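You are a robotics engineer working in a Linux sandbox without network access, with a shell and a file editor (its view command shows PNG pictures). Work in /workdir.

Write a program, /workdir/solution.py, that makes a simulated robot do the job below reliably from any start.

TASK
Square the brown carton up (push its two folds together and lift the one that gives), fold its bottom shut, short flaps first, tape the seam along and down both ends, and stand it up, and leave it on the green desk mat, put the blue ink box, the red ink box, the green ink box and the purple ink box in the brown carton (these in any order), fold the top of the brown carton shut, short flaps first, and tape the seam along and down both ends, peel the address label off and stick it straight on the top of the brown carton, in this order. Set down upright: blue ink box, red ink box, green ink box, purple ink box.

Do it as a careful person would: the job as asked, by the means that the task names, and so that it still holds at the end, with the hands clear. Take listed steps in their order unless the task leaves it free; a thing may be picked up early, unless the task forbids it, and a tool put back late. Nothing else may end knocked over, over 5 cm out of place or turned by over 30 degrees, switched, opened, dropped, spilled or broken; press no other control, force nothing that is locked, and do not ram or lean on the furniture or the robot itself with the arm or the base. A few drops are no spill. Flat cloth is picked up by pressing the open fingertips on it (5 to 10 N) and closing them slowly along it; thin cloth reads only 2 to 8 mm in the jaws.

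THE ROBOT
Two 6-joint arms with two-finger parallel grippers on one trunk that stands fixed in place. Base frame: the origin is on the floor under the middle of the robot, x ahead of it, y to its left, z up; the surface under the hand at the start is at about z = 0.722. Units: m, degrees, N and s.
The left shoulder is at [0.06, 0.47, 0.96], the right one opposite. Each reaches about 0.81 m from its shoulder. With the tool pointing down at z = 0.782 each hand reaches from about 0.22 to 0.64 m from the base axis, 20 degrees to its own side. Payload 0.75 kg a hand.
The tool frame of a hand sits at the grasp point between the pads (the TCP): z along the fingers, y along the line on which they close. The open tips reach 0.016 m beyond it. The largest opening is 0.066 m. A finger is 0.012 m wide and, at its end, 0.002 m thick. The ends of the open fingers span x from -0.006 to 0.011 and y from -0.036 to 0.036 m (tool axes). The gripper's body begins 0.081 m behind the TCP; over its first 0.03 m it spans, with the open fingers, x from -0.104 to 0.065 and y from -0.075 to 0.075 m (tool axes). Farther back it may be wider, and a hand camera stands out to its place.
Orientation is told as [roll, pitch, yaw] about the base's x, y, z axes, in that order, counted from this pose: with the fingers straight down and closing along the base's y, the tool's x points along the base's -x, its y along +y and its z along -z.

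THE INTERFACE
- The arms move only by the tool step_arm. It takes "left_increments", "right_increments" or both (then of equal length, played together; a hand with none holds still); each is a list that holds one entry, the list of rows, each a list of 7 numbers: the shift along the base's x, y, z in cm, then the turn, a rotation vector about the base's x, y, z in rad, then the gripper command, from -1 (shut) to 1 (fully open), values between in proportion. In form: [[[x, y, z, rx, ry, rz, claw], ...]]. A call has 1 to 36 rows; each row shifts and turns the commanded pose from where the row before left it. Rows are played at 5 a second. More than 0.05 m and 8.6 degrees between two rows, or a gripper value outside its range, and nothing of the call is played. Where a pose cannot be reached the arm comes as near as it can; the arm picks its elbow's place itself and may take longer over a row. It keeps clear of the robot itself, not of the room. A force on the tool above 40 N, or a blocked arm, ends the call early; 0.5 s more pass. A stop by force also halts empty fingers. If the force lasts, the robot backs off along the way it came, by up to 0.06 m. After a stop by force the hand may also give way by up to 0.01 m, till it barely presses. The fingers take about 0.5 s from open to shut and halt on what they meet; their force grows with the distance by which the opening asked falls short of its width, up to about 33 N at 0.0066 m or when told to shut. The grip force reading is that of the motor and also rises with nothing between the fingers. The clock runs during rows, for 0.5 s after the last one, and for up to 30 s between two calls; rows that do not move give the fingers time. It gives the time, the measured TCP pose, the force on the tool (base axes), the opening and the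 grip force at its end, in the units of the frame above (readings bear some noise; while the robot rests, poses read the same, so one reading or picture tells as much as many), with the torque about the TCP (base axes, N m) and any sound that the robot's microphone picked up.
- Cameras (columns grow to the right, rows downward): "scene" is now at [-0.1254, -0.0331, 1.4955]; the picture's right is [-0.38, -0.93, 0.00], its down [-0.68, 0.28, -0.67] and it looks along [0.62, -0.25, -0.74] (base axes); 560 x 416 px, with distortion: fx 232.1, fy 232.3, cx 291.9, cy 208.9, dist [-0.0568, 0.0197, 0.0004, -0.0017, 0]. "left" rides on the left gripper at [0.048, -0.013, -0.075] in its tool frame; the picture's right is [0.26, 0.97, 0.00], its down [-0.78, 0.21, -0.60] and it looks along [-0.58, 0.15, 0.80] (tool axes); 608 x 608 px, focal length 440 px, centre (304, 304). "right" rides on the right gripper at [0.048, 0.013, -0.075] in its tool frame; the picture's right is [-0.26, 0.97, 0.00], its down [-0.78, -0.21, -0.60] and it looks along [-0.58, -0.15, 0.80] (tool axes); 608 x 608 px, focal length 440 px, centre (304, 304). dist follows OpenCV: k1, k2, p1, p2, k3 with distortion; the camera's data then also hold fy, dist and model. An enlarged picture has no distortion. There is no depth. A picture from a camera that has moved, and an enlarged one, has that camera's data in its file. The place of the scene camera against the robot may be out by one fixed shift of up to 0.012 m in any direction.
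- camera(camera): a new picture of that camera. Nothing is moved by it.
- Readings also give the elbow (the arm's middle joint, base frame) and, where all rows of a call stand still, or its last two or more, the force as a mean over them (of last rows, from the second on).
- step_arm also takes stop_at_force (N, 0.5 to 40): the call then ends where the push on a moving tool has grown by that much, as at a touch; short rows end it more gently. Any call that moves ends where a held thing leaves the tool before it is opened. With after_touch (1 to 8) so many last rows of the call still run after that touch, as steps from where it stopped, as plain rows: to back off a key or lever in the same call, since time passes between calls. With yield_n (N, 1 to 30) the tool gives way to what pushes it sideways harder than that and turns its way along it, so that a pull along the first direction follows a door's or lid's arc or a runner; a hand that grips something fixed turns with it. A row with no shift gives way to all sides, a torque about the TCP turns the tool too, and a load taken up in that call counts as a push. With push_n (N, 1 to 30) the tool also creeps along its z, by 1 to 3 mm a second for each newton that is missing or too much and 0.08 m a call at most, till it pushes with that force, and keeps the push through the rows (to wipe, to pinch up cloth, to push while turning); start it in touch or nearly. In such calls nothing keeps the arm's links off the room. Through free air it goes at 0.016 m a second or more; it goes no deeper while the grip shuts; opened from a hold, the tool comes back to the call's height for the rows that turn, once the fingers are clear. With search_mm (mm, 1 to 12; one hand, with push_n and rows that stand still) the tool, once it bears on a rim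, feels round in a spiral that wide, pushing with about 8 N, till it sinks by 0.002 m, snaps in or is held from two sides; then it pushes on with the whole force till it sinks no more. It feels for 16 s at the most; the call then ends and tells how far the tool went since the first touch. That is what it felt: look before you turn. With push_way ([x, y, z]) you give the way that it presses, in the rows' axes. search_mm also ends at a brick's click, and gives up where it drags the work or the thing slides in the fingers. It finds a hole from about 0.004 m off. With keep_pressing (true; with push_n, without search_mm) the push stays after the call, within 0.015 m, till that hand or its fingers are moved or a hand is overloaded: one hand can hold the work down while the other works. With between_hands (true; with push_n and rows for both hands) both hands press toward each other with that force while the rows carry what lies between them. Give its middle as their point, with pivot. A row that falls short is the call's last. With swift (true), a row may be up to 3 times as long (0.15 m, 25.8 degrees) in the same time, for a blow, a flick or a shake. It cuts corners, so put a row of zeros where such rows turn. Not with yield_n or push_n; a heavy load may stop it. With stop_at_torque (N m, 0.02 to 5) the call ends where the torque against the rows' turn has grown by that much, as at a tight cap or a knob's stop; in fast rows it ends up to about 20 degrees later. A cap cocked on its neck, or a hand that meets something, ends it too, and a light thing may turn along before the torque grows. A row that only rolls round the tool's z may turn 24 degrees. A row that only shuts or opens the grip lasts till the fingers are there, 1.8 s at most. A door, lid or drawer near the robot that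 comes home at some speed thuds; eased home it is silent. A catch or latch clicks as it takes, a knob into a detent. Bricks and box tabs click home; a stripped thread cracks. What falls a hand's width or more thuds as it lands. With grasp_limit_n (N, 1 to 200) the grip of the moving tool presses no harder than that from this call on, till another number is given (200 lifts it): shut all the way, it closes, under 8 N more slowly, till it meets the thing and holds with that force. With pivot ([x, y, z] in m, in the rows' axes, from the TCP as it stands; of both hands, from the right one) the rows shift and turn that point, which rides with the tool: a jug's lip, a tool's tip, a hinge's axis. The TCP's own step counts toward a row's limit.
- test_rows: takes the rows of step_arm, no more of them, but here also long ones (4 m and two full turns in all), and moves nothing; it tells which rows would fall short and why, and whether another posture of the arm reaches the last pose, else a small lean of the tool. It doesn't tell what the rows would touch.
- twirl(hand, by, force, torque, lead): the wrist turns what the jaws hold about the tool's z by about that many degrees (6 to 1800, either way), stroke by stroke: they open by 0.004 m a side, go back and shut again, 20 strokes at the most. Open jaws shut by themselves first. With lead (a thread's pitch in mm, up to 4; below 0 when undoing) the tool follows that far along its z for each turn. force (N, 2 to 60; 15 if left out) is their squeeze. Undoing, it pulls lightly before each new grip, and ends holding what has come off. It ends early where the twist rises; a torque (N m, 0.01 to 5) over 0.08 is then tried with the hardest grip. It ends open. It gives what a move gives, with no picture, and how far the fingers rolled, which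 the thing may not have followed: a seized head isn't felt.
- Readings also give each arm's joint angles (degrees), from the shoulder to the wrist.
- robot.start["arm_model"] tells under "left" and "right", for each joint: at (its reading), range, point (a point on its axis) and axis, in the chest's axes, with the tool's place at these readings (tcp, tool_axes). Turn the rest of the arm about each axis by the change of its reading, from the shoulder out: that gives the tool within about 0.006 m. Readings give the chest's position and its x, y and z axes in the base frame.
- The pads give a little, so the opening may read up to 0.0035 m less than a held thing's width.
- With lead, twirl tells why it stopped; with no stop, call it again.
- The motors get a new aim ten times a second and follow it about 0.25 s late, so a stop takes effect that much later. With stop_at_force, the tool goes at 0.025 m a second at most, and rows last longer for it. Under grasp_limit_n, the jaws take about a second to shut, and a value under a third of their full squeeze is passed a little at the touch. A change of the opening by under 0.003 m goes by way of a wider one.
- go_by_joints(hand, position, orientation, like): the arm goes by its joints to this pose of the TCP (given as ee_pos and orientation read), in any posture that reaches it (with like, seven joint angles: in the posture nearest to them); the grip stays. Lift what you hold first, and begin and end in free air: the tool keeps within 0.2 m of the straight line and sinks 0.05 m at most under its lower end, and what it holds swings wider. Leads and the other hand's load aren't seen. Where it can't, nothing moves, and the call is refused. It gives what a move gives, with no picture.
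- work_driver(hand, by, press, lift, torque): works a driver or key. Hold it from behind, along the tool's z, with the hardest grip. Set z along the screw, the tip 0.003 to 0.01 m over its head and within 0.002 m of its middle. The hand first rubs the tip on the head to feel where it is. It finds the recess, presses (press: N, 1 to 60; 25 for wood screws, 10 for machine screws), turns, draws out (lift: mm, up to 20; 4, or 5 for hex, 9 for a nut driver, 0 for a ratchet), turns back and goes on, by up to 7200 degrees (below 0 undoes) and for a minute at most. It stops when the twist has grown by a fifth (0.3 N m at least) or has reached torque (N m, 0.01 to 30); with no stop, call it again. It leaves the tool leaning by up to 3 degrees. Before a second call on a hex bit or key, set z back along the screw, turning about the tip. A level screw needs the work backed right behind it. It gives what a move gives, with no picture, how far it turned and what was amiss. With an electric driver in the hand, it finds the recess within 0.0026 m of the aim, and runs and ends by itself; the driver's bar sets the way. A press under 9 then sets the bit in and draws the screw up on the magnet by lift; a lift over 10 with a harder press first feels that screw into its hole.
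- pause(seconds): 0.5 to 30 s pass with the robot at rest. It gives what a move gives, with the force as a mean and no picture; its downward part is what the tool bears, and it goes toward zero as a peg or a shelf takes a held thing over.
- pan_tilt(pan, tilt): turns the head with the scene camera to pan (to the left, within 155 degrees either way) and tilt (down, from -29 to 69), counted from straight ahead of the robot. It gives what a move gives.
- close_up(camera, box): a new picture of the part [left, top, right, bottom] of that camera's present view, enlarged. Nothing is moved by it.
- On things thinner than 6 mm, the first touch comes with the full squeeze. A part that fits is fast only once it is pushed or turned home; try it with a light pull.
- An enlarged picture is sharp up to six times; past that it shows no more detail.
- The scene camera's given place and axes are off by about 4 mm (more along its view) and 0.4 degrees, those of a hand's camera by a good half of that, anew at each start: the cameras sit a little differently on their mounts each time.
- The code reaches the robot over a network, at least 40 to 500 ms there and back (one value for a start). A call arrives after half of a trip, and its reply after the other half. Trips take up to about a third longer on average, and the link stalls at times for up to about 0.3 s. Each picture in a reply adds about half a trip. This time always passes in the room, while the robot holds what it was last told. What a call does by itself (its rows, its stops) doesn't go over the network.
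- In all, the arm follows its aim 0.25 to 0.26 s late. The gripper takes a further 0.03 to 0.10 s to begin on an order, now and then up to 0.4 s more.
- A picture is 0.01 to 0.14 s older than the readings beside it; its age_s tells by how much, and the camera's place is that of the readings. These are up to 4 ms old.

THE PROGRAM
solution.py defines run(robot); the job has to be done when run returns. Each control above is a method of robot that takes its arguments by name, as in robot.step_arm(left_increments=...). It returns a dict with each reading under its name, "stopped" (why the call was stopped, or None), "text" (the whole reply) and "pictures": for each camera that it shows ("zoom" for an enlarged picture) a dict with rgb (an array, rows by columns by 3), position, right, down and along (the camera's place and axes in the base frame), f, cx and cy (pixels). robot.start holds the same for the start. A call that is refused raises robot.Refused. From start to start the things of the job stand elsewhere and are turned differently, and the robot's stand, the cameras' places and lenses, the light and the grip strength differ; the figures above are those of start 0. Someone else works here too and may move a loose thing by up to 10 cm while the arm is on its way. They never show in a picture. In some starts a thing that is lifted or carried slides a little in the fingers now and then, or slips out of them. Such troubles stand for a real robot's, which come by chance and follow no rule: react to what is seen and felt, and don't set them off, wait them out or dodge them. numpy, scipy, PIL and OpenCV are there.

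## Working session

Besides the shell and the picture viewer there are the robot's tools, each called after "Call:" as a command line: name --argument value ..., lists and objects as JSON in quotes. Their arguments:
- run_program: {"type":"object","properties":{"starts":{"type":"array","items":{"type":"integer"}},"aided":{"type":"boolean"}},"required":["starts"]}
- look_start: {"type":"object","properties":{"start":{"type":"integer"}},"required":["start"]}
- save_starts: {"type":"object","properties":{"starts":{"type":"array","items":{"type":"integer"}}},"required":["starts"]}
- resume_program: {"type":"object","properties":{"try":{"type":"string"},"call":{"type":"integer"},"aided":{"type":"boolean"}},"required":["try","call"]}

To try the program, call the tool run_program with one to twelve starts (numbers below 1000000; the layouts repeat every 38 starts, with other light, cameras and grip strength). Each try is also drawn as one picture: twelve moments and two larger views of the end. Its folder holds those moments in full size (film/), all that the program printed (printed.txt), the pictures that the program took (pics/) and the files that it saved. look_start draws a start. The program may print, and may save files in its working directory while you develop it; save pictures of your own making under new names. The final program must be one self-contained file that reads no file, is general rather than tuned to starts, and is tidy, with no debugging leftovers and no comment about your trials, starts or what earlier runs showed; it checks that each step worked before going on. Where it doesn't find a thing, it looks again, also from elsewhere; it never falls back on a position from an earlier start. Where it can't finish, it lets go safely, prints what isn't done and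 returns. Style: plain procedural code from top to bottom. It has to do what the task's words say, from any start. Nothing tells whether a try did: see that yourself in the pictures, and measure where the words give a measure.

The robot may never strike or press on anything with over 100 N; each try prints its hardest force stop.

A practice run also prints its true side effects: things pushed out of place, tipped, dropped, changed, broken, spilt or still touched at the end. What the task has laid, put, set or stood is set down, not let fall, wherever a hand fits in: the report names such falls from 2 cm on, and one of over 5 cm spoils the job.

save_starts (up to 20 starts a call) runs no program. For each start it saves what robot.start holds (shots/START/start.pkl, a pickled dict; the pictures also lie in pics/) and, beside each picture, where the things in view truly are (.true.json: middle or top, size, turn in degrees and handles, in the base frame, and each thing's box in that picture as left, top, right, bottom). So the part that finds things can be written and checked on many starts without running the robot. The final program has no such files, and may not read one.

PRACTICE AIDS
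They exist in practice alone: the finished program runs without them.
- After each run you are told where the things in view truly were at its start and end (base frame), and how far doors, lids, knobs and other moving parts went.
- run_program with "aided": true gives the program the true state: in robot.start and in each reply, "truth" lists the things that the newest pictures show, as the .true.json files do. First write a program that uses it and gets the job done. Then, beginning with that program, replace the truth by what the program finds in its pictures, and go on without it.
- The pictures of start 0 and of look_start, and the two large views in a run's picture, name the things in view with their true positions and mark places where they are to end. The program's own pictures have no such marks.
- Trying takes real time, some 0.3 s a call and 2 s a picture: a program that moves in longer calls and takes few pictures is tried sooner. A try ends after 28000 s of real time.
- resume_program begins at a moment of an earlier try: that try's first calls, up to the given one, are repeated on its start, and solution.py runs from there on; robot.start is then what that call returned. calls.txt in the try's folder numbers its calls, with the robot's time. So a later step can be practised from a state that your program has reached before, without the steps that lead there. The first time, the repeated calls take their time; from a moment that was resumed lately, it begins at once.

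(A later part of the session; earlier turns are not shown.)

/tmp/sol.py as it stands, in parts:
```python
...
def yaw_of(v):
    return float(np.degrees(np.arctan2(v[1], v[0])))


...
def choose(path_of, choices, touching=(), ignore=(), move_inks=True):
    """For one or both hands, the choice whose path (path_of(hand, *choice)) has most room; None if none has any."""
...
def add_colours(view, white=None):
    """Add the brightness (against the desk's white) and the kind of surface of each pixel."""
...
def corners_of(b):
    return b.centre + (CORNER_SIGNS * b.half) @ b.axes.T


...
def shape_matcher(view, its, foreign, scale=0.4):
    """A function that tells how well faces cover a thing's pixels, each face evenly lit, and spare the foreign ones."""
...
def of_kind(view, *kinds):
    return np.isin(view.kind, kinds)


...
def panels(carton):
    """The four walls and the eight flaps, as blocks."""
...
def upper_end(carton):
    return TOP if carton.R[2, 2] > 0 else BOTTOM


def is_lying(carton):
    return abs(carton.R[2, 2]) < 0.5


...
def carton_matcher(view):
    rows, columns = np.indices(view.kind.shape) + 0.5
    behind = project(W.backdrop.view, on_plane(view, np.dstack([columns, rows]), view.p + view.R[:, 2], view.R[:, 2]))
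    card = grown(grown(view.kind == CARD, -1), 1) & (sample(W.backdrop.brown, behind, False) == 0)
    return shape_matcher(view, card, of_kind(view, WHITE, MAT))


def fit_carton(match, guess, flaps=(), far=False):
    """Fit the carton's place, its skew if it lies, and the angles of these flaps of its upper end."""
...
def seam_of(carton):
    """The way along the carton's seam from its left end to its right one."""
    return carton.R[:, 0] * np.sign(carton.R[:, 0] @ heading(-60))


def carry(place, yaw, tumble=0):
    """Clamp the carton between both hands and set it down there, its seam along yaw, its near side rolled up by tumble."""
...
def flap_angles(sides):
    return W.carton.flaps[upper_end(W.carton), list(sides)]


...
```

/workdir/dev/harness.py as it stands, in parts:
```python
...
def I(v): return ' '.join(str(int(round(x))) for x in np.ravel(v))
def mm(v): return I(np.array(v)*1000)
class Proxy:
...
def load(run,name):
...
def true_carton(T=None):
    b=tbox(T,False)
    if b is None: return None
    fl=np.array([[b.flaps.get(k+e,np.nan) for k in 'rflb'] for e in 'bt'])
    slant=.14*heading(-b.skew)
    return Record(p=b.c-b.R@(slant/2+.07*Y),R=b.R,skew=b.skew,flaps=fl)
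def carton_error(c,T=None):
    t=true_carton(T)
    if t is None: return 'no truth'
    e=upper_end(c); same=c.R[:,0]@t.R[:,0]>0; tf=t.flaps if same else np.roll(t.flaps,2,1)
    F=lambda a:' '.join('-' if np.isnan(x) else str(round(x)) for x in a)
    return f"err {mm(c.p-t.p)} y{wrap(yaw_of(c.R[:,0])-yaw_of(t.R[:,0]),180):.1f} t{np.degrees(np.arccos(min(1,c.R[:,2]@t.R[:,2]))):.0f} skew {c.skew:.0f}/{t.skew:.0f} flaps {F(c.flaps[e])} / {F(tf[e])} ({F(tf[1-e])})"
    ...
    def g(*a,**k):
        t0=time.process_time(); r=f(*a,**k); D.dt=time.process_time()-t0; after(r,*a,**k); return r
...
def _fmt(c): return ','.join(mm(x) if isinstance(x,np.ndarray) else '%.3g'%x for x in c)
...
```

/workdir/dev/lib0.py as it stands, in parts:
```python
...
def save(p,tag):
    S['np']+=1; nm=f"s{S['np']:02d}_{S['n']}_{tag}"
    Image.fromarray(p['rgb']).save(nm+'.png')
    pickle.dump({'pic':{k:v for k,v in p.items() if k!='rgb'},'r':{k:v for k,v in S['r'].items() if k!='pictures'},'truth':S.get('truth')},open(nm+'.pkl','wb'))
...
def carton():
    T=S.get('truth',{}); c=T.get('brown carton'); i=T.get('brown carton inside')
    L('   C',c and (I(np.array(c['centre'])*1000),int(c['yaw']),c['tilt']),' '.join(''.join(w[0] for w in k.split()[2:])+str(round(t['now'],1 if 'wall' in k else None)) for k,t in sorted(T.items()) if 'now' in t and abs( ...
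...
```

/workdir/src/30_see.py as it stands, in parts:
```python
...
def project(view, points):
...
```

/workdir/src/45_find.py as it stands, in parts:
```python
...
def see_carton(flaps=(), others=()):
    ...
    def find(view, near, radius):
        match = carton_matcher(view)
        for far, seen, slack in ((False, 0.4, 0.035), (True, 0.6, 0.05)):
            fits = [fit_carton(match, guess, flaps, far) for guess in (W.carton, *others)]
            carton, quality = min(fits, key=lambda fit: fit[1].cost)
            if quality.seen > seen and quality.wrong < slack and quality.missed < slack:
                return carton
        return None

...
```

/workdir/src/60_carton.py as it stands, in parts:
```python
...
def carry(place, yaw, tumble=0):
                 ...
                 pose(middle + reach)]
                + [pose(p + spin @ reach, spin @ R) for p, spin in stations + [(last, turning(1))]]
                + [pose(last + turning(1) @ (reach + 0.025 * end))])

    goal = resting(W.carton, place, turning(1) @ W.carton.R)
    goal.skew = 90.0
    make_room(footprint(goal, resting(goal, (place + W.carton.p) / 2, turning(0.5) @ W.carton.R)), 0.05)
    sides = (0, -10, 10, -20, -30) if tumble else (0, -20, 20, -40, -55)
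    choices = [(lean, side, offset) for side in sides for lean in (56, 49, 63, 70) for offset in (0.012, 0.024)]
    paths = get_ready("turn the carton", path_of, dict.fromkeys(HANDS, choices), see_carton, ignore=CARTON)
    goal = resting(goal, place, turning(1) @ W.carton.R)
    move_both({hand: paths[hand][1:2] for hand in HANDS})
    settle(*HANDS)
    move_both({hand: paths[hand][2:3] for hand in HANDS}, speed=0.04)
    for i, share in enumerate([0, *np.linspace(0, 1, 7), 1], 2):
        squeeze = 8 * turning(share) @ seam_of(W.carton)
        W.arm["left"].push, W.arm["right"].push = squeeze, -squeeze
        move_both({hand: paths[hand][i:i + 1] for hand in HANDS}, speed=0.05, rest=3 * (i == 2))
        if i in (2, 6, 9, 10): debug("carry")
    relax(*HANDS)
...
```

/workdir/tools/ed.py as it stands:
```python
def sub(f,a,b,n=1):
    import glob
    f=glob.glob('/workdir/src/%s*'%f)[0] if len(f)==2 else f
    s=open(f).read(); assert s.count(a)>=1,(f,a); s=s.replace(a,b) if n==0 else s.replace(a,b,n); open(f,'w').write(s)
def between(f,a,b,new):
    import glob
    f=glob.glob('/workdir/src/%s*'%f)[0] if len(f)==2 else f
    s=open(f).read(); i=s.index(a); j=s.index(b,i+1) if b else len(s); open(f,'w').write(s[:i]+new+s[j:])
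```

```bash
cd /workdir && grep -B6 "TROUBLE 680" runs/068_start87/log.txt | cut -c1-130; grep -B9 "TROUBLE 932" runs/068_start80/log.txt | cut -c1-130; ls runs/068_start84 | grep "png" | awk -F_ '$2>283 && $2<313' | tr '\n' ' '; ls runs/068_start95 | grep "png" | awk -F_ '$2>355 && $2<382' | tr '\n' ' '; sed -n 135,222p src/40_things.py
```

```text
674 flaps l e -8 -8 6 F -6 0 6 | r e -1 2 0 F 3 4 2 | 461 -131 779 y-42 up 0 0 90 s87.8 -30 -47 -56 -62
675 flaps l e -8 -7 5 F -4 -3 8 | r e -1 1 0 F 5 6 1 | 461 -131 779 y-42 up 0 0 90 s87.8 -30 -47 -56 -62
676 flaps l e -18 -18 2 F -2 -6 10 | r e 0 3 3 F 4 4 6 | 461 -131 779 y-42 up 0 0 90 s87.8 -30 -50 -56 -68
677 flaps l e -18 -17 1 F -4 -9 11 | r e 0 3 2 F 1 4 7 | 461 -131 779 y-42 up 0 0 90 s87.8 -30 -51 -56 -69
678 flaps l e 19 24 -10 F 2 0 6 | r e 1 0 1 F 0 4 6 | 463 -130 779 y-42 up 0 0 90 s87.8 -30 -88 -56 -71
679 flaps l e 30 33 -6 F 3 3 5 | r e 0 -3 -4 F 0 0 7 | 462 -132 779 y-42 up 0 0 90 s87.8 -30 -79 - -84
TROUBLE 680 Stuck('the flaps do not give') ['spread_flaps:47', 'fold_flaps:81', 'bend_flaps:50']
923 flaps l e 8 5 1 F -4 12 5 | r e 2 0 -1 F -6 -5 23 | 441 -155 779 y-32 up 0 0 90 s88.5 94 62 92 91
924 flaps l e 8 5 0 F 0 8 4 | r e 2 0 -1 F -7 -4 24 | 441 -155 779 y-32 up 0 0 90 s88.5 94 63 92 91
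925 flaps l e 8 6 1 F -3 12 6 | r e 2 0 -1 F -6 -5 23 | 441 -155 779 y-32 up 0 0 90 s88.5 94 72 92 91
926 flaps l e 7 3 2 F -3 12 6 | r e 2 0 -1 F -6 -3 23 | 441 -155 779 y-32 up 0 0 90 s88.5 94 72 92 91
927 flaps l e -17 -11 0 F -6 8 5 | r e 2 0 -1 F -4 -4 23 | 441 -155 779 y-32 up 0 0 90 s88.5 94 86 92 90
928 flaps l e -25 -16 -2 F -6 4 6 | r e 2 0 -1 F -5 -4 22 | 441 -155 779 y-32 up 0 0 90 s88.5 94 86 92 90
929 flaps l e -23 -16 -1 F -7 0 6 | r e 2 0 -1 F -5 -4 22 | 441 -155 779 y-32 up 0 0 90 s88.5 94 85 92 90
930 flaps l e -17 -12 3 F -13 2 5 | r e 2 0 -1 F -4 -2 22 | 441 -155 779 y-32 up 0 0 90 s88.5 94 90 92 90
931 flaps l e 45 27 7 F -4 5 10 | r e 2 0 -2 F -4 -4 21 | 441 -155 779 y-33 up 0 0 90 s88.5 94 67 92 90
TROUBLE 932 Stuck('the flaps do not give') ['shut_top:31', 'fold_flaps_in_turn:109', 'bend_flaps:50']
s42_286_flaps.png s43_290_.png s44_295_.png s45_296_.png s46_299_left.png s47_302_left.png s48_306_right.png s49_310_right.png s50_312_trouble.png s56_358_.png s57_362_.png s58_363_.png s59_366_left.png s60_370_left.png s61_374_right.png s62_378_right.png s63_380_trouble.png s64_381_.png def panels(carton):
    """The four walls and the eight flaps, as blocks."""
    walls, flaps = [], []
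    for side in range(4):
        hinge, out, up = hinge_of(carton, TOP, side)
        along, height = np.cross(up, out), (hinge - carton.p) @ up
        middle, length = hinge - height * up, INSIDE[1 - side % 2]
        walls.append(block(middle + CARD_THICKNESS / 2 * out, np.column_stack([along, up, out]),
                           [length + CARD_THICKNESS, 2 * height + CARD_THICKNESS, CARD_THICKNESS]))
        for way, angle in zip((-up, up), carton.flaps[:, side]):
            points, faces = cos(angle) * way - sin(angle) * out, cos(angle) * out + sin(angle) * way
            flaps.append(block(middle + height * way + FLAP / 2 * points + CARD_THICKNESS / 2 * faces,
                               np.column_stack([along, points, faces]), [length - 0.005, FLAP, CARD_THICKNESS]))
    return walls + flaps


def middle_of(carton):
    return (hinge_of(carton, TOP, 0)[0] + hinge_of(carton, BOTTOM, 2)[0]) / 2


def upper_end(carton):
    return TOP if carton.R[2, 2] > 0 else BOTTOM


def is_lying(carton):
    return abs(carton.R[2, 2]) < 0.5


def resting(carton, p, R):
    """The carton with these axes, standing on the mat at p."""
    height = OUTSIDE[1] / 2 if abs(R[2, 2]) < 0.5 else OUTSIDE[2] / 2 if R[2, 2] > 0 else INSIDE[2] / 2 + FLAP + 0.0005
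    return Record(p=at_height(p, MAT_Z + height), R=R, skew=carton.skew, flaps=carton.flaps.copy())


def know_carton(carton):
    W.carton, parts = carton, panels(carton)
    W.blocks.update({"walls": parts[:4], SHORT: parts[4:6] + parts[8:10], LONG: parts[6:8] + parts[10:]})


def carton_matcher(view):
    rows, columns = np.indices(view.kind.shape) + 0.5
    behind = project(W.backdrop.view, on_plane(view, np.dstack([columns, rows]), view.p + view.R[:, 2], view.R[:, 2]))
    card = grown(grown(view.kind == CARD, -1), 1) & (sample(W.backdrop.brown, behind, False) == 0)
    return shape_matcher(view, card, of_kind(view, WHITE, MAT))


def fit_carton(match, guess, flaps=(), far=False):
    """Fit the carton's place, its skew if it lies, and the angles of these flaps of its upper end."""
    def carton_at(values):
        carton = placed(guess, values)
        carton.skew, carton.flaps = float(np.clip(values[3], 90 - play_in_skew, 90 + play_in_skew)), guess.flaps.copy()
        carton.flaps[upper_end(guess), list(flaps)] = np.clip(values[4:], -100, 100)
        return carton

    def quality(values):
        return match([corners_of(b) for b in panels(carton_at(values))])

    def cost(values):
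        return quality(values).cost + 0.0002 * area * np.abs(values - first)[3:].sum()

    play_in_skew = 1.7 if guess.flaps[BOTTOM, 0] > 70 else 88  # Folded flaps keep the walls square.
    values = first = np.r_[0, 0, 0, guess.skew, guess.flaps[upper_end(guess), list(flaps)]]
    area, places = quality(first).area, np.arange(len(first))
    spread = np.r_[0.008, 0.008, 3, 0 if guess.skew == 2 else 10 if is_lying(guess) else 2, [8] * len(flaps)]
    if far:
        values = descend(cost, values, spread * np.where(places < 3, 5, 1), 12)
    for place in places[4:]:
        values = min([values] + [np.where(places == place, angle, values) for angle in range(-90, 100, 15)], key=cost)
    values = descend(cost, descend(cost, values, spread, 25), spread / 3, 20)
    return carton_at(values), quality(values)


def find_flat_carton(view):
    """Find the flat carton, and note what else is brown in the head's view."""
    kinds, places = from_above(view, view.kind, W.mat + 0.008 * Z, 0.4, 0.004)
    score = 1.0 * (kinds == CARD) - 1.0 * np.isin(kinds, (WHITE, MAT))
    centre, yaw, share = best_rectangle(score, places, (0.34, 0.25), range(-180, 0, 3))
    if share < 0.5:
        return None
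    lying = turn(Z, yaw) @ turn(X, -90)
    carton = resting(Record(skew=2.0, flaps=np.zeros((2, 4))), centre - 0.07 * lying[:, 0], lying)
    covered = grown(draw(view, [corners_of(b) for b in panels(carton)], view.kind.shape), 5)
    W.backdrop = Record(view=view, brown=(grown((view.kind == CARD) & ~covered, 2) & ~covered).astype(np.uint8))
    return carton


# ---------------------------------------------------------------- the other things
```

```bash
cd /workdir && sed -n '/^def shape_matcher/,/^def descend/p' src/30_see.py | head -40; cat > tools/cf.py <<'E'
"carton fit on saved views: cf.py flaps run:call ..."
import sys; sys.path.insert(0,'/workdir/dev')
from harness import *
ims=[]
for a in sys.argv[2:]:
    run,c=a.split(':'); load(run,int(c)); f=glob.glob(f'/workdir/runs/{run}*/s*_{c}_*.pkl')[0]
    v,T,st,now=pickle.load(open(f,'rb')); v=classified(v) if 'classified' in globals() else v
    m=carton_matcher(v); fl=[int(x) for x in sys.argv[1] if x.isdigit()]
    for far in (False,True):
        k,q=fit_carton(m,W.carton,fl,far); print(a,far,carton_error(k,T),'q',I([100*q.seen,100*q.wrong,100*q.missed]))
    im=v.rgb.copy(); pal=np.array([(255,255,255),(0,120,0),(170,120,60),(255,150,0),(255,0,0),(0,0,255),(0,255,0),(160,0,200),(0,0,0),(90,90,90)],np.uint8); kd=np.ascontiguousarray(pal[v.kind])
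    for b in panels(k):
        h=cv2.convexHull(project(v,corners_of(b)).astype(np.float32)).astype(np.int32); cv2.polylines(kd,[h],True,(0,255,255),1)
    ims.append(cv2.resize(np.vstack([im,kd]),(330,620),interpolation=cv2.INTER_AREA))
Image.fromarray(np.hstack(ims)).save('/workdir/pics/m.png')
E
grep -n "^def " src/30_see.py | cut -c1-70 | tr '\n' ';'
```

```text
11:def as_view(picture):;18:def moved(view, p, R):;22:def true_scene_view(view, error):;26:def true_hand_view(view, hand, q, error):;32:def project(view, points):;41:def on_plane(view, pixels, point, normal=Z):;48:def sample(image, pixels, smooth=True):;54:def add_colours(view, white=None):;68:def scene_picture(points):;78:def around(centre, radius):;82:def look(centre, radius):;88:def hand_look(hand):;93:def from_above(view, image, centre, half, cell=0.002, smooth=False);100:def best_rectangle(score, places, size, yaws):;115:def outline(corners, spacing=0.006, closed=True):;125:def rectangle(size):;129:def find_edges(view, points, ways, inside, outside, reach):;144:def edge_misfit(view, points, edges):;151:def spot_mat(view):;158:def find_mat():;171:def looking_at(hand, place, R, distance):;176:def viewing_postures(hand, place, count):;197:def fit_errors(shots):;235:def calibrate():;255:def wake_up(robot):;
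```

```bash
cd /workdir && sed -n 54,91p src/30_see.py; sed -n '/^def shape_matcher/,/^def descend/p' src/40_things.py; sed -i "s/v=classified(v) if 'classified' in globals() else v/v=add_colours(v,getattr(W,'white',None) if f.endswith('_.pkl') else None) or v/" tools/cf.py; python3 tools/cf.py 13 068_start84:295 068_start95:362 068_start102:$(ls runs/068_start102 | awk -F_ '$2>880 && $2<893 && $3==".png"{print $2}' | head -1) 068_start91:$(ls runs/068_start91 | awk -F_ '$2>973 && $3==".png"{print $2}' | sort -n | head -1)
```

```text
def add_colours(view, white=None):
    """Add the brightness (against the desk's white) and the kind of surface of each pixel."""
    rgb = cv2.GaussianBlur(view.rgb.astype(np.float32), (0, 0), 0.8) + 2
    if white is None:
        pixels = rgb[::4, ::4].reshape(-1, 3)
        darkest = pixels.min(1)
        white = np.median(pixels[darkest >= np.percentile(darkest, 88)], 0)
    rgb = rgb / white
    view.white, view.light, view.hue = white, rgb.mean(2), np.log(rgb[..., ::2] / rgb[..., 1:2])
    view.kind = ((HUES ** 2).sum(1) - 2 * view.hue @ HUES.T).argmin(2).astype(np.uint8)
    view.kind[view.light < np.where(view.kind == WHITE, 0.5, 0.1)] = DARK
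    return view


def scene_picture(points):
    """An enlarged picture from the head that just holds these points."""
    pixels = project(W.head, points)
    size = np.array(W.head.rgb.shape[1::-1])
    span = size * min(1.0, max((np.ptp(pixels, axis=0) / size).max(), 1 / 6))
    corner = np.clip((pixels.min(0) + pixels.max(0) - span) / 2, 0, size - span)
    box = [int(v) for v in (*corner, *(corner + span))]
    return as_view(W.robot.close_up(camera="scene", box=box)["pictures"]["zoom"])


def around(centre, radius):
    return centre + radius * np.vstack([W.head.R.T[:2], -W.head.R.T[:2]])


def look(centre, radius):
    """A picture from the head of what lies within radius of centre."""
    view = true_scene_view(scene_picture(around(centre, radius)), W.scene_error)
    return add_colours(view, W.white.get("scene"))


def hand_look(hand):
    view = as_view(W.robot.camera(camera=hand)["pictures"][hand])
    return add_colours(true_hand_view(view, hand, read_joints(hand), W.arm[hand].error), W.white.get(hand))

def shape_matcher(view, its, foreign, scale=0.4):
    """A function that tells how well faces cover a thing's pixels, each face evenly lit, and spare the foreign ones."""
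    size = tuple(int(scale * n) for n in its.shape[::-1])
    scale = np.array(size) / its.shape[::-1]
    small = Record(p=view.p, R=view.R, f=view.f * scale, centre=view.centre * scale, dist=None)
    its, foreign, shade = (cv2.resize(image.astype(np.float32), size, interpolation=cv2.INTER_AREA).ravel()
                           for image in (its, foreign, np.log(view.light)))

    def match(faces):
        seen = draw(small, faces, size[::-1]).ravel()
        covered = np.flatnonzero(seen)
        face, hit, lit = seen[covered], its[covered], shade[covered]
        means = np.bincount(face, hit * lit, 1) / (np.bincount(face, hit, 1) + 1e-6)
        uneven = hit @ np.minimum(np.abs(lit - means[face]) / 0.25, 1)
        area, wrong = len(covered) + 1, foreign[covered].sum()
        return Record(cost=wrong - hit.sum() + 0.6 * uneven, area=area, seen=hit.sum() / area,
                      wrong=wrong / area, missed=(its.sum() - hit.sum()) / area)

    return match


def of_kind(view, *kinds):
    return np.isin(view.kind, kinds)


def grown(mask, pixels):
    """The mask grown by so many pixels; shrunk if the number is negative."""
    size = 2 * int(abs(pixels)) + 1
    kernel = cv2.getStructuringElement(cv2.MORPH_ELLIPSE, (size, size))
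    return (cv2.dilate if pixels > 0 else cv2.erode)(mask.astype(np.uint8), kernel) > 0


def solid(view, mask, near, width):
    """The mask without specks, and with gaps up to that width, such as print, filled in."""
    pixels = max(1, round(width / 2 * view.f[0] / dist(view.p, near)))
    return grown(grown(cv2.medianBlur(mask.astype(np.uint8), 3), pixels), -pixels)


def hull(mask):
    """The convex hull of the mask's largest patch."""
    patches = ndimage.label(mask)[0]
    largest = np.argwhere(patches == np.bincount(patches.ravel(), minlength=2)[1:].argmax() + 1)[:, ::-1]
    within = np.zeros(mask.shape, np.uint8)
    return (cv2.fillConvexPoly(within, cv2.convexHull(np.int32(largest)), 1) if len(largest) else within) > 0


def tinted(view, kind):
    """The pixels that have the hue of this kind, also where it is pale."""
    nearest = (view.hue @ (HUES[1:].T / np.linalg.norm(HUES[1:], axis=1))).argmax(2) + 1
    return (nearest == kind) & (np.linalg.norm(view.hue, axis=2) > 0.25) & (view.light > 0.07)


def placed(thing, values):
    """A copy of the thing, shifted by values[:2] and turned about the vertical by values[2]."""
    return Record(**{**vars(thing), "p": thing.p + [values[0], values[1], 0], "R": turn(Z, values[2]) @ thing.R})


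def ground_at(p, radius=0.0):
    """The height of what a thing of that radius stands on."""
    return MAT_Z if (np.abs((p - W.mat) @ turn(Z, W.mat_yaw))[:2] < MAT_SIZE / 2 + radius).all() else TABLE_Z


def at_height(p, z):
    return np.array([p[0], p[1], z])


# ---------------------------------------------------------------- the carton

# Its axes: x along the seam, y toward the wall that lies lowest at first, z from its bottom to its top.
# Sides are numbered from +x on round z, so the even ones bear the short flaps.
INSIDE = np.array([0.20, 0.14, 0.111])
CARD_THICKNESS, FLAP = 0.0037, 0.0695
OUTSIDE = INSIDE + 2 * CARD_THICKNESS
BOTTOM, TOP = 0, 1
SHORT, LONG = (0, 2), (1, 3)
CARTON = ["walls", SHORT, LONG]  # Its parts as obstacles.


def hinge_of(carton, end, side):
    """The middle of a flap's hinge, the way out of its wall and the way that the unbent flap points."""
    slant = 0.14 * heading(-carton.skew)
    middle = 0.07 * Y + [0.1 * X + slant / 2, 0 * X, -0.1 * X + slant / 2, slant][side]
    out = heading(90 * side + (90 - carton.skew) * (side in SHORT))
    up = Z if end == TOP else -Z
    height = INSIDE[2] / 2 - CARD_THICKNESS * (side in SHORT)
    return carton.p + carton.R @ (middle + height * up), carton.R @ out, carton.R @ up


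def panels(carton):
    """The four walls and the eight flaps, as blocks."""
    walls, flaps = [], []
    for side in range(4):
        hinge, out, up = hinge_of(carton, TOP, side)
        along, height = np.cross(up, out), (hinge - carton.p) @ up
        middle, length = hinge - height * up, INSIDE[1 - side % 2]
        walls.append(block(middle + CARD_THICKNESS / 2 * out, np.column_stack([along, up, out]),
                           [length + CARD_THICKNESS, 2 * height + CARD_THICKNESS, CARD_THICKNESS]))
        for way, angle in zip((-up, up), carton.flaps[:, side]):
            points, faces = cos(angle) * way - sin(angle) * out, cos(angle) * out + sin(angle) * way
            flaps.append(block(middle + height * way + FLAP / 2 * points + CARD_THICKNESS / 2 * faces,
                               np.column_stack([along, points, faces]), [length - 0.005, FLAP, CARD_THICKNESS]))
    return walls + flaps


def middle_of(carton):
    return (hinge_of(carton, TOP, 0)[0] + hinge_of(carton, BOTTOM, 2)[0]) / 2


def upper_end(carton):
    return TOP if carton.R[2, 2] > 0 else BOTTOM


def is_lying(carton):
    return abs(carton.R[2, 2]) < 0.5


def resting(carton, p, R):
    """The carton with these axes, standing on the mat at p."""
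    height = OUTSIDE[1] / 2 if abs(R[2, 2]) < 0.5 else OUTSIDE[2] / 2 if R[2, 2] > 0 else INSIDE[2] / 2 + FLAP + 0.0005
    return Record(p=at_height(p, MAT_Z + height), R=R, skew=carton.skew, flaps=carton.flaps.copy())


def know_carton(carton):
    W.carton, parts = carton, panels(carton)
    W.blocks.update({"walls": parts[:4], SHORT: parts[4:6] + parts[8:10], LONG: parts[6:8] + parts[10:]})


def carton_matcher(view):
    rows, columns = np.indices(view.kind.shape) + 0.5
    behind = project(W.backdrop.view, on_plane(view, np.dstack([columns, rows]), view.p + view.R[:, 2], view.R[:, 2]))
    card = grown(grown(view.kind == CARD, -1), 1) & (sample(W.backdrop.brown, behind, False) == 0)
    return shape_matcher(view, card, of_kind(view, WHITE, MAT))


def fit_carton(match, guess, flaps=(), far=False):
    """Fit the carton's place, its skew if it lies, and the angles of these flaps of its upper end."""
    def carton_at(values):
        carton = placed(guess, values)
        carton.skew, carton.flaps = float(np.clip(values[3], 90 - play_in_skew, 90 + play_in_skew)), guess.flaps.copy()
        carton.flaps[upper_end(guess), list(flaps)] = np.clip(values[4:], -100, 100)
        return carton

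    def quality(values):
        return match([corners_of(b) for b in panels(carton_at(values))])

    def cost(values):
        return quality(values).cost + 0.0002 * area * np.abs(values - first)[3:].sum()

    play_in_skew = 1.7 if guess.flaps[BOTTOM, 0] > 70 else 88  # Folded flaps keep the walls square.
    values = first = np.r_[0, 0, 0, guess.skew, guess.flaps[upper_end(guess), list(flaps)]]
    area, places = quality(first).area, np.arange(len(first))
    spread = np.r_[0.008, 0.008, 3, 0 if guess.skew == 2 else 10 if is_lying(guess) else 2, [8] * len(flaps)]
    if far:
        values = descend(cost, values, spread * np.where(places < 3, 5, 1), 12)
    for place in places[4:]:
        values = min([values] + [np.where(places == place, angle, values) for angle in range(-90, 100, 15)], key=cost)
    values = descend(cost, descend(cost, values, spread, 25), spread / 3, 20)
    return carton_at(values), quality(values)


def find_flat_carton(view):
    """Find the flat carton, and note what else is brown in the head's view."""
    kinds, places = from_above(view, view.kind, W.mat + 0.008 * Z, 0.4, 0.004)
    score = 1.0 * (kinds == CARD) - 1.0 * np.isin(kinds, (WHITE, MAT))
    centre, yaw, share = best_rectangle(score, places, (0.34, 0.25), range(-180, 0, 3))
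    if share < 0.5:
        return None
    lying = turn(Z, yaw) @ turn(X, -90)
    carton = resting(Record(skew=2.0, flaps=np.zeros((2, 4))), centre - 0.07 * lying[:, 0], lying)
    covered = grown(draw(view, [corners_of(b) for b in panels(carton)], view.kind.shape), 5)
    W.backdrop = Record(view=view, brown=(grown((view.kind == CARD) & ~covered, 2) & ~covered).astype(np.uint8))
    return carton


# ---------------------------------------------------------------- the other things

INKS = {"blue": BLUE, "red": RED, "green": GREEN, "purple": PURPLE}
INK = np.array([0.042, 0.042, 0.062])
INK_CAP = 0.0185
LABEL = np.array([0.085, 0.055, 0.0])
LABEL_Z = 0.795
# The tape gun's axes: x from its handle to its roll, z along the roll's axle.
HANDLE = block([-0.088, -0.0165, 0], np.eye(3), [0.126, 0.021, 0.030])
ROLL, ROLLER = np.array([0.038, 0.01, 0]), np.array([0.139, -0.0505, 0])


def on_thing(thing, b):
    return block(thing.p + thing.R @ b.centre, thing.R @ b.axes, 2 * b.half)


def ink_faces(ink):
    """The coloured cap of an ink box."""
    c = corners_of(on_thing(ink, block((INK[2] - INK_CAP) / 2 * Z, np.eye(3), [*INK[:2], INK_CAP])))
    return [c[[0, 1, 2, 3]], c[[0, 1, 4, 5]], c[[2, 3, 6, 7]], c[[0, 2, 4, 6]], c[[1, 3, 5, 7]]]


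def gun_faces(gun):
    """The red parts of the tape gun."""
    return [disc(gun.p + gun.R @ (ROLL + 0.026 * Z), gun.R, 0.037), corners_of(on_thing(gun, HANDLE))]


def fit_thing(match, faces_of, guesses, step):
    """The best fit on a level surface from any of these guesses, and its quality."""
    fits = [placed(guess, descend(lambda v: match(faces_of(placed(guess, v))).cost, np.zeros(3), [step, step, 10], 20))
            for guess in guesses]
    best = min(fits, key=lambda thing: match(faces_of(thing)).cost)
    return best, match(faces_of(best))


def find_gun(view, near, radius):
    kinds, places = from_above(view, view.kind, at_height(near, TABLE_Z + 0.054), radius, 0.003)
    ring = np.hypot(*np.mgrid[-18:19, -18:19]) * 0.003
    score = sum(cv2.filter2D((kinds == kind).astype(np.float32), -1, area / area.sum())
                for kind, area in ((RED, ring < 0.036), (TAPE, (ring > 0.039) & (ring < 0.053))))
    if score.max() < 1.2:
        return None
    hub = at_height(places.reshape(-1, 3)[score.argmax()], TABLE_Z + 0.029)
    match = shape_matcher(view, view.kind == RED, ~of_kind(view, RED, DARK), 0.6)
    guesses = [Record(p=hub - turn(Z, yaw) @ ROLL, R=turn(Z, yaw)) for yaw in range(0, 360, 5)]
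    gun, quality = fit_thing(match, gun_faces, [min(guesses, key=lambda g: match(gun_faces(g)).cost)], 0.006)
    return gun if quality.seen > 0.7 else None


def find_ink(view, name, near, radius):
    """The upright ink box of that colour whose middle is within radius of near and at its height."""
    its = ndimage.binary_fill_holes(solid(view, tinted(view, INKS[name]), near, 0.003))
    if name == "red":
        its &= ~grown(draw(view, gun_faces(W.gun), its.shape), 6)
    tops, places = from_above(view, its.astype(np.float32), near + INK[2] / 2 * Z, radius, 0.003)
    centre, _, share = best_rectangle(tops, places, INK, [0])
    if share < 0.3:
        return None
    if dist(view.p, centre) / view.f[0] > 0.0016:  # Too coarse a picture to measure in.
        return find_ink(look(centre, 0.1), name, centre - INK[2] / 2 * Z, 0.05)
    pixels = 0.001 * view.f[0] / dist(view.p, centre)
    its = hull(grown(grown(its, -pixels), pixels) & (draw(view, [disc(centre, view.R, 0.045)], its.shape) > 0))
    match = shape_matcher(view, its, ~its * np.where(view.light < 0.25, 0.3, 1), min(1.0, 1.2 / pixels))
    guesses = [Record(p=centre - INK[2] / 2 * Z, R=turn(Z, yaw)) for yaw in (0, 30, 60)]
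    ink, quality = fit_thing(match, ink_faces, guesses, 0.004)
    return ink if quality.seen > 0.7 and quality.wrong < 0.15 and quality.missed < 0.25 else None


def find_label(view, near, radius):
    """The label on its feeder; its x axis points into the feeder."""
    paper = solid(view, (view.kind == WHITE) & (view.light > 0.7), near, 0.016)
    papers, places = from_above(view, paper.astype(np.float32), at_height(near, LABEL_Z), radius, 0.003)
    darks = from_above(view, (view.kind == DARK).astype(np.float32), at_height(near, LABEL_Z), radius, 0.003)[0]
    beside = np.minimum(*(np.roll(cv2.blur(darks, (7, 17)), way, axis=1) for way in (-14, 14)))
    score = cv2.blur(papers, (15, 25)) * beside
    if score.max() < 0.4:
        return None
    guess = Record(p=places.reshape(-1, 3)[score.argmax()], R=np.eye(3))
    body = draw(view, [corners_of(block(guess.p + [0.04, 0, -0.04], np.eye(3), [0.15, 0.15, 0.08]))], paper.shape)
    within = hull((body > 0) & (view.kind == DARK) & (view.light < 0.42))
    label, quality = fit_thing(shape_matcher(view, paper & within, ~paper, 1.0), label_faces, [guess], 0.006)
    return label if quality.seen > 0.8 else None


def label_faces(label):
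    return [label.p + rectangle(LABEL) @ label.R.T]


def know_gun(gun):
    parts = [HANDLE, block(ROLL, np.eye(3), [0.1, 0.1, 0.058]), block([0.115, -0.03, 0], np.eye(3), [0.08, 0.07, 0.058])]
    W.gun, W.blocks["gun"] = gun, [on_thing(gun, part) for part in parts]


def know_ink(name, ink):
    W.inks[name], W.blocks[name] = ink, [block(ink.p, ink.R, INK)]


def know_label(label):
    parts = [block([0.04, 0, -0.0375], np.eye(3), [0.118, 0.12, 0.075]), block(np.zeros(3), np.eye(3), LABEL)]
    W.label, W.blocks["feeder"], W.blocks["label"] = label, *([on_thing(label, part)] for part in parts)


def find_desk_edges(view):
    """How far the desk is seen to go toward the robot (x) and to the left (y)."""
    light, places = from_above(view, np.minimum(view.light, 0.95), at_height(W.mat, TABLE_Z), 0.55, 0.004, True)
    xs, ys = places[:, 0, 0], places[0, :, 1]
    across = np.percentile(light[(xs > W.mat[0] - 0.12) & (xs < W.mat[0] + 0.35)], 93, axis=0)
    along = np.percentile(light[:, abs(ys - W.mat[1]) < 0.4], 85, axis=1)
    drop, rise = np.roll(across, 2) - np.roll(across, -2), np.roll(along, -2) - np.roll(along, 2)
    return (xs[(rise * (abs(xs - W.mat[0] + 0.2) < 0.1)).argmax()],
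            ys[(drop * (abs(ys - W.mat[1] - 0.35) < 0.15)).argmax()])Traceback (most recent call last):
  File "/workdir/tools/cf.py", line 7, in <module>
    v,T,st,now=pickle.load(open(f,'rb')); v=add_colours(v,getattr(W,'white',None) if f.endswith('_.pkl') else None) or v
                                            ~~~~~~~~~~~^^^^^^^^^^^^^^^^^^^^^^^^^^^^^^^^^^^^^^^^^^^^^^^^^^^^^^^^^^^^
  File "/workdir/src/30_see.py", line 61, in add_colours
    rgb = rgb / white
          ~~~~^~~~~~~
TypeError: unsupported operand type(s) for /: 'float' and 'dict'
```

View /workdir/pics/m.png

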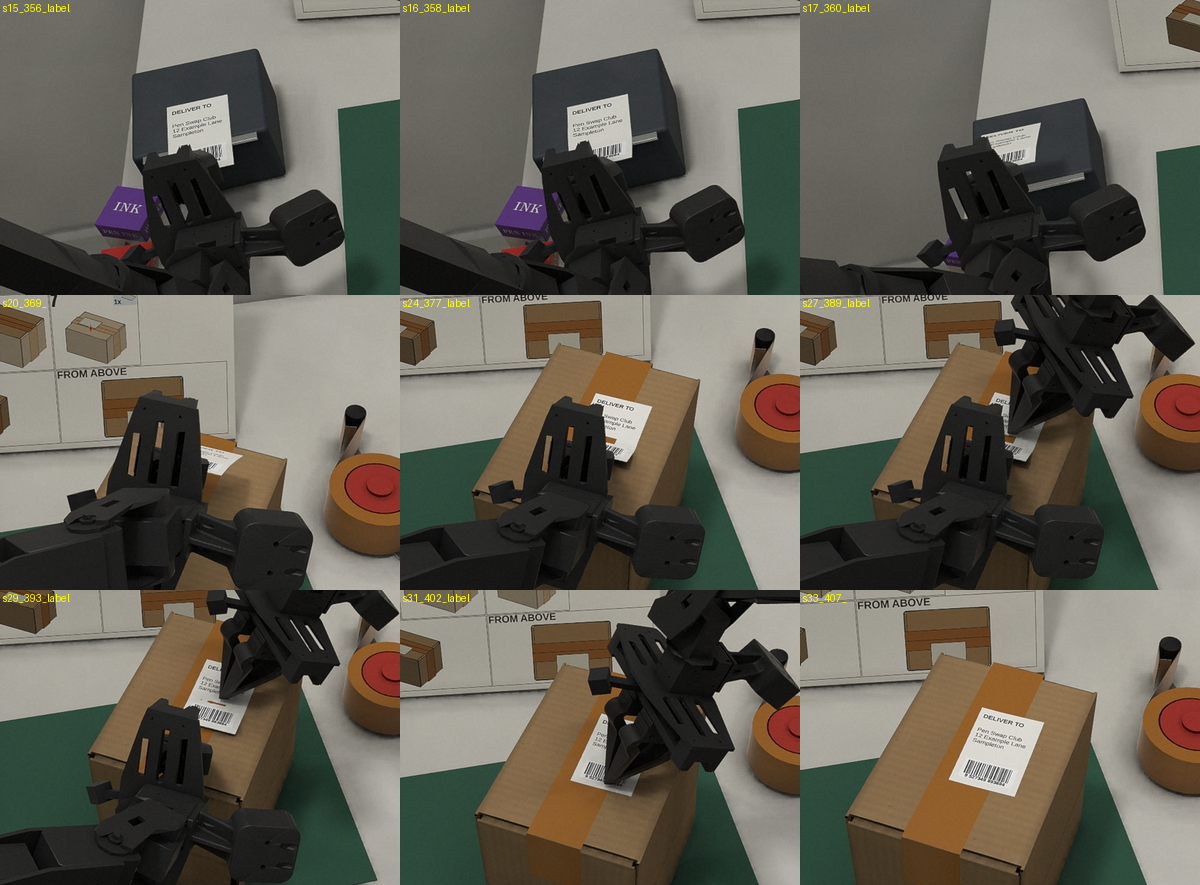

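```bash
cd /workdir && sed -i "s/getattr(W,'white',None) if f.endswith('_.pkl') else None/W.white[f.split('_')[-1][:-4] if f.split('_')[-1][:-4] in HANDS else 'scene']/; s/(330,620)/(330,490)/" tools/cf.py; python3 tools/cf.py 13 068_start84:295 068_start95:362 068_start102:$(ls runs/068_start102 | awk -F_ '$2>880 && $2<893 && $3==".png"{print $2}' | head -1) 068_start91:$(ls runs/068_start91 | awk -F_ '$2>973 && $3==".png"{print $2}' | sort -n | head -1)
```

```text
068_start84:295 False err 4 2 -1 y-2.6 t3 skew 88/87 flaps 96 52 94 48 / 89 53 89 53 (0 2 0 2) q 86 6 2
068_start84:295 True err 4 2 -1 y-2.8 t3 skew 88/87 flaps 96 52 94 49 / 89 53 89 53 (0 2 0 2) q 86 6 2
068_start95:362 False err -2 3 -1 y1.4 t0 skew 90/91 flaps 91 41 89 100 / 87 46 86 10 (0 1 0 0) q 91 3 7
068_start95:362 True err -2 2 -1 y1.3 t0 skew 90/91 flaps 91 42 89 100 / 87 46 86 10 (0 1 0 0) q 91 3 7
068_start102:882 False err 3 -2 2 y0.4 t0 skew 89/88 flaps 89 90 89 96 / 90 90 90 90 (90 90 90 90) q 35 3 2
068_start102:882 True err 3 -1 2 y0.3 t0 skew 89/88 flaps 89 89 89 96 / 90 90 90 90 (90 90 90 90) q 35 3 2
068_start91:974 False err 1 -2 2 y-0.6 t0 skew 92/90 flaps 89 99 92 97 / 90 90 90 90 (90 90 90 90) q 61 14 0
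068_start91:974 True err -1 0 2 y0.6 t0 skew 89/90 flaps 89 99 92 100 / 90 90 90 90 (90 90 90 90) q 61 14 0
```

View /workdir/pics/m.png

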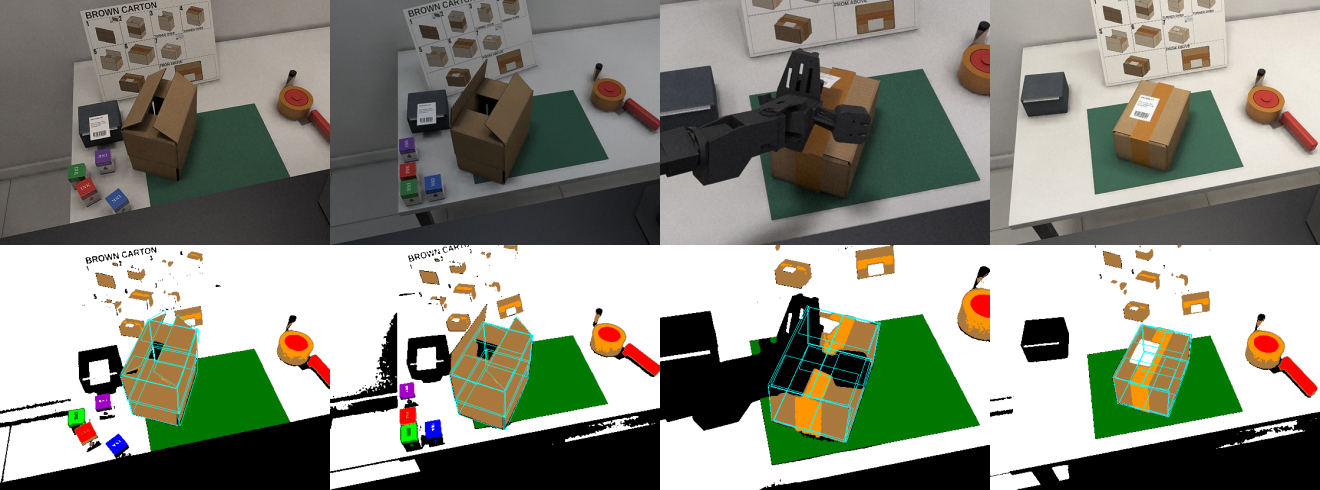

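```bash
cd /workdir && sed -n '/^def draw/,/^def shape_matcher/p' src/40_things.py | head -32; grep " carton " runs/068_start95/log.txt | awk '$1>310 && $1<490' | cut -c1-130 | head -8; cat > /tmp/a.py <<'E'
import sys; sys.path.insert(0,'/workdir/dev')
from harness import *
run,c='068_start95',362
load(run,c); v,T,st,now=pickle.load(open(glob.glob(f'/workdir/runs/{run}*/s*_{c}_*.pkl')[0],'rb')); add_colours(v,W.white['scene']); m=carton_matcher(v)
k,q=fit_carton(m,W.carton,(1,3)); print(W.carton.flaps)
for a in (-15,0,10,15,30,45,60,75,90,100):
    k.flaps[0,3]=a; q=m([corners_of(b) for b in panels(k)]); print(a,round(q.cost),q.area,I([100*q.seen,100*q.wrong,100*q.missed]))
E
python3 /tmp/a.py
```

```text
def draw(view, faces, shape):
    """For each pixel, which face (from 1 on) is seen there. A face is flat, convex and given by its corners."""
    seen, nearness = np.zeros(shape, np.uint8), np.zeros(shape, np.float32)
    for number, corners in enumerate(faces, 1):
        pixels = project(view, corners) - 0.5
        left, top = np.maximum(pixels.min(0).astype(int), 0)
        right, bottom = np.minimum(pixels.max(0).astype(int) + 2, shape[::-1])
        if right <= left or bottom <= top:
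            continue
        inside = np.zeros((bottom - top, right - left), np.uint8)
        cv2.fillConvexPoly(inside, cv2.convexHull(np.int32(16 * (pixels - (left, top)))), 1, shift=4)
        plane = np.linalg.solve((corners[:3] - view.p) @ view.R, np.ones(3))
        near = inside * (plane[0] * (np.arange(left, right) - view.centre[0]) / view.f[0] + plane[2]
                         + plane[1] * (np.arange(top, bottom)[:, None] - view.centre[1]) / view.f[1])
        front = near > nearness[top:bottom, left:right]
        seen[top:bottom, left:right][front] = number
        nearness[top:bottom, left:right][front] = near[front]
    return seen


def descend(cost, values, spread, rounds):
    """The values, about that far from the given ones, at which the cost is least (an evolution strategy)."""
    chance, shape = np.random.default_rng(0), np.eye(len(spread))
    weights = np.log(6.5 / np.arange(1, 7))
    weights /= weights.sum()
    for _ in range(rounds):
        tries = chance.standard_normal((10, len(spread))) @ np.linalg.cholesky(shape).T
        best = np.array(sorted([*tries, *-tries], key=lambda step: cost(values + step * spread))[:6])
        values = values + weights @ best * spread
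        shape = 0.7 * shape + 0.3 * (best.T * weights) @ best
    return values

329 carton 396 -172 -24 err 1 0 -1 y1.8 t0 skew 88/87 flaps 93 46 96 100 / 89 47 89 10 (- 2 - -) q 89 2 3 x1
335 carton 395 -171 -24 no truth q 89 2 2 x1
345 carton 395 -170 -24 err 1 2 -1 y2.2 t0 skew 88/87 flaps 91 44 89 100 / 89 47 89 10 (0 - 0 -) q 59 1 3 x1
381 carton 424 -121 -34 no truth q 92 2 1 x16
389 carton 424 -121 -34 err -4 1 -1 y1.7 t0 skew 90/91 flaps 94 44 94 10 / 87 46 86 10 (- 1 - -) q 91 2 1 x1
415 carton 393 -166 -27 err -1 1 -1 y2.2 t0 skew 88/88 flaps 94 48 94 30 / 87 46 88 10 (- 2 - -) q 87 3 4 x2
418 carton 392 -166 -27 err -2 0 -1 y1.9 t0 skew 88/88 flaps 94 48 94 30 / 87 46 88 10 (- 2 - -) q 87 3 4 x2
438 carton 378 -216 -23 err 7 -2 -1 y0.9 t0 skew 91/87 flaps 94 11 94 100 / 87 47 88 10 (- 2 - -) q 85 3 1 x1
[[ 90.841  43.891  89.002 100.   ]
 [  0.      0.      0.      0.   ]]
-15 -2019 3564 83 8 1
0 -2080 3406 87 6 1
10 -2174 3277 90 4 0
15 -2178 3198 92 3 2
30 -2086 3048 91 4 7
45 -2082 3062 90 4 7
60 -2020 3060 90 4 7
75 -1994 3044 91 3 7
90 -1996 3022 91 3 7
100 -2138 3021 91 3 7
```

```bash
cd /workdir
PYTHONPATH=tools python3 - <<'E'
from ed import *
sub('40','''    return shape_matcher(view, card, of_kind(view, WHITE, MAT))''','''    labelled = ndimage.binary_fill_holes(of_kind(view, CARD, TAPE)) & (W.carton.flaps.min() > 80)
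    return shape_matcher(view, card, of_kind(view, WHITE, MAT) & ~labelled)''')
sub('40','np.clip(values[4:], -100, 100)','np.clip(values[4:], -100, farthest)')
sub('40','''    values = first = np.r_''','''    farthest = [100 if side in SHORT else 90 if guess.flaps[upper_end(guess), side] > 80 else 58 for side in flaps]
    values = first = np.r_''')
sub('45','''((False, 0.4, 0.035), (True, 0.6, 0.05))''','''((False, 0.3, 0.035), (True, 0.55, 0.05 if radius < 0.3 else 0.075))''')
sub('60','''    choices = [(lean, side, offset) for side in sides for lean in (56, 49, 63, 70) for offset in (0.012, 0.024)]
''','''    choices = [(lean, side, offset) for side in sides for lean in (56, 49, 63, 70) for offset in (0.012, 0.024)]
    if not tumble and not is_lying(W.carton) and flap_angles(SHORT).min() > 70:
        choices += [(lean, side, 0.03) for lean in (40, 32, 25) for side in (-20, -40, -55, -70)]
''')
E
cat > /tmp/a.py <<'E'
import sys; sys.path.insert(0,'/workdir/dev')
import harness as H
from harness import *
class Done(Exception): pass
def gr(what,path_of,choices,look,touching=(),ignore=()):
    r=choose(path_of,choices,touching,ignore); print('  ',r and {h:(H._fmt(w.choice),round(w.room,2)) for h,w in r.items()}); raise Done
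H.get_ready=gr; H.make_room=lambda *a:None
for run,c in (('109',300),('77',260),('63',351),('84',338),('78',315)):
    load('068_start'+run,c); print(run,mm(W.carton.p),round(yaw_of(seam_of(W.carton))),end='')
    try: carry(np.array([min(W.spot[0], 0.44), max(W.spot[1], -0.12), MAT_Z]),-34)
    except Done: pass
E
python3 /tmp/a.py
cat > tools/ft.py <<'E'
"refit the long flaps in saved views"
import sys; sys.path.insert(0,'/workdir/dev')
from harness import *
for run in sys.argv[1:]:
  out=[];last=None
  for f in sorted(glob.glob(f'/workdir/runs/{run}/s*_.pkl'),key=lambda f:int(f.split('/')[-1].split('_')[1])):
    v,T,st,now=pickle.load(open(f,'rb'))
    if 'carton' not in st or is_lying(st['carton']) or upper_end(st['carton'])==TOP: continue
    c=int(f.split('/')[-1].split('_')[1])
    if not any(l.startswith(f'{c} carton') for l in open(f'/workdir/runs/{run}/log.txt')): continue
    vars(W).update(st); t=true_carton(now)
    if t is None or not 7<t.flaps[0,[1,3]].max()<80 or last==I(t.p*100): continue
    last=I(t.p*100); add_colours(v,W.white['scene']); g=Record(**vars(W.carton)); g.flaps=g.flaps.copy(); g.flaps[0,[1,3]]=52
    k,q=fit_carton(carton_matcher(v),g,(1,3),True); out.append(f"{c}: {I(k.flaps[0,[1,3]])}/{I(t.flaps[0,[1,3]])}")
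  print(run,' | '.join(out))
E
python3 tools/ft.py 068_start95 068_start109 068_start77 068_start78 068_start84 068_start63
```

```text
109 479 -63 847 -29   {'left': ('56,0,0.012', 1.0), 'right': ('32,-40,0.03', 1.0)}
77 434 -83 847 -24   {'left': ('56,0,0.012', 1.0), 'right': ('40,-70,0.03', 1.0)}
63 480 -63 847 -30   {'left': ('56,0,0.012', 1.0), 'right': ('32,-40,0.03', 1.0)}
84 413 -59 847 -26   {'left': ('56,0,0.012', 1.0), 'right': ('40,-70,0.03', 1.0)}
78 460 -74 847 -31   {'left': ('56,0,0.012', 1.0), 'right': ('40,-40,0.03', 1.0)}
068_start95 329: 46 28/47 10 | 389: 45 10/46 10 | 415: 49 30/46 10 | 438: 52 24/47 10 | 463: 33 58/37 52 | 486: 48 47/52 51 | 523: 53 48/51 51
068_start109 273: 13 58/10 46 | 294: 58 49/53 53
068_start77 
068_start78 296: 14 40/15 29
068_start84 267: 20 58/15 48
068_start63 313: 20 49/16 50 | 338: 55 49/52 53
```

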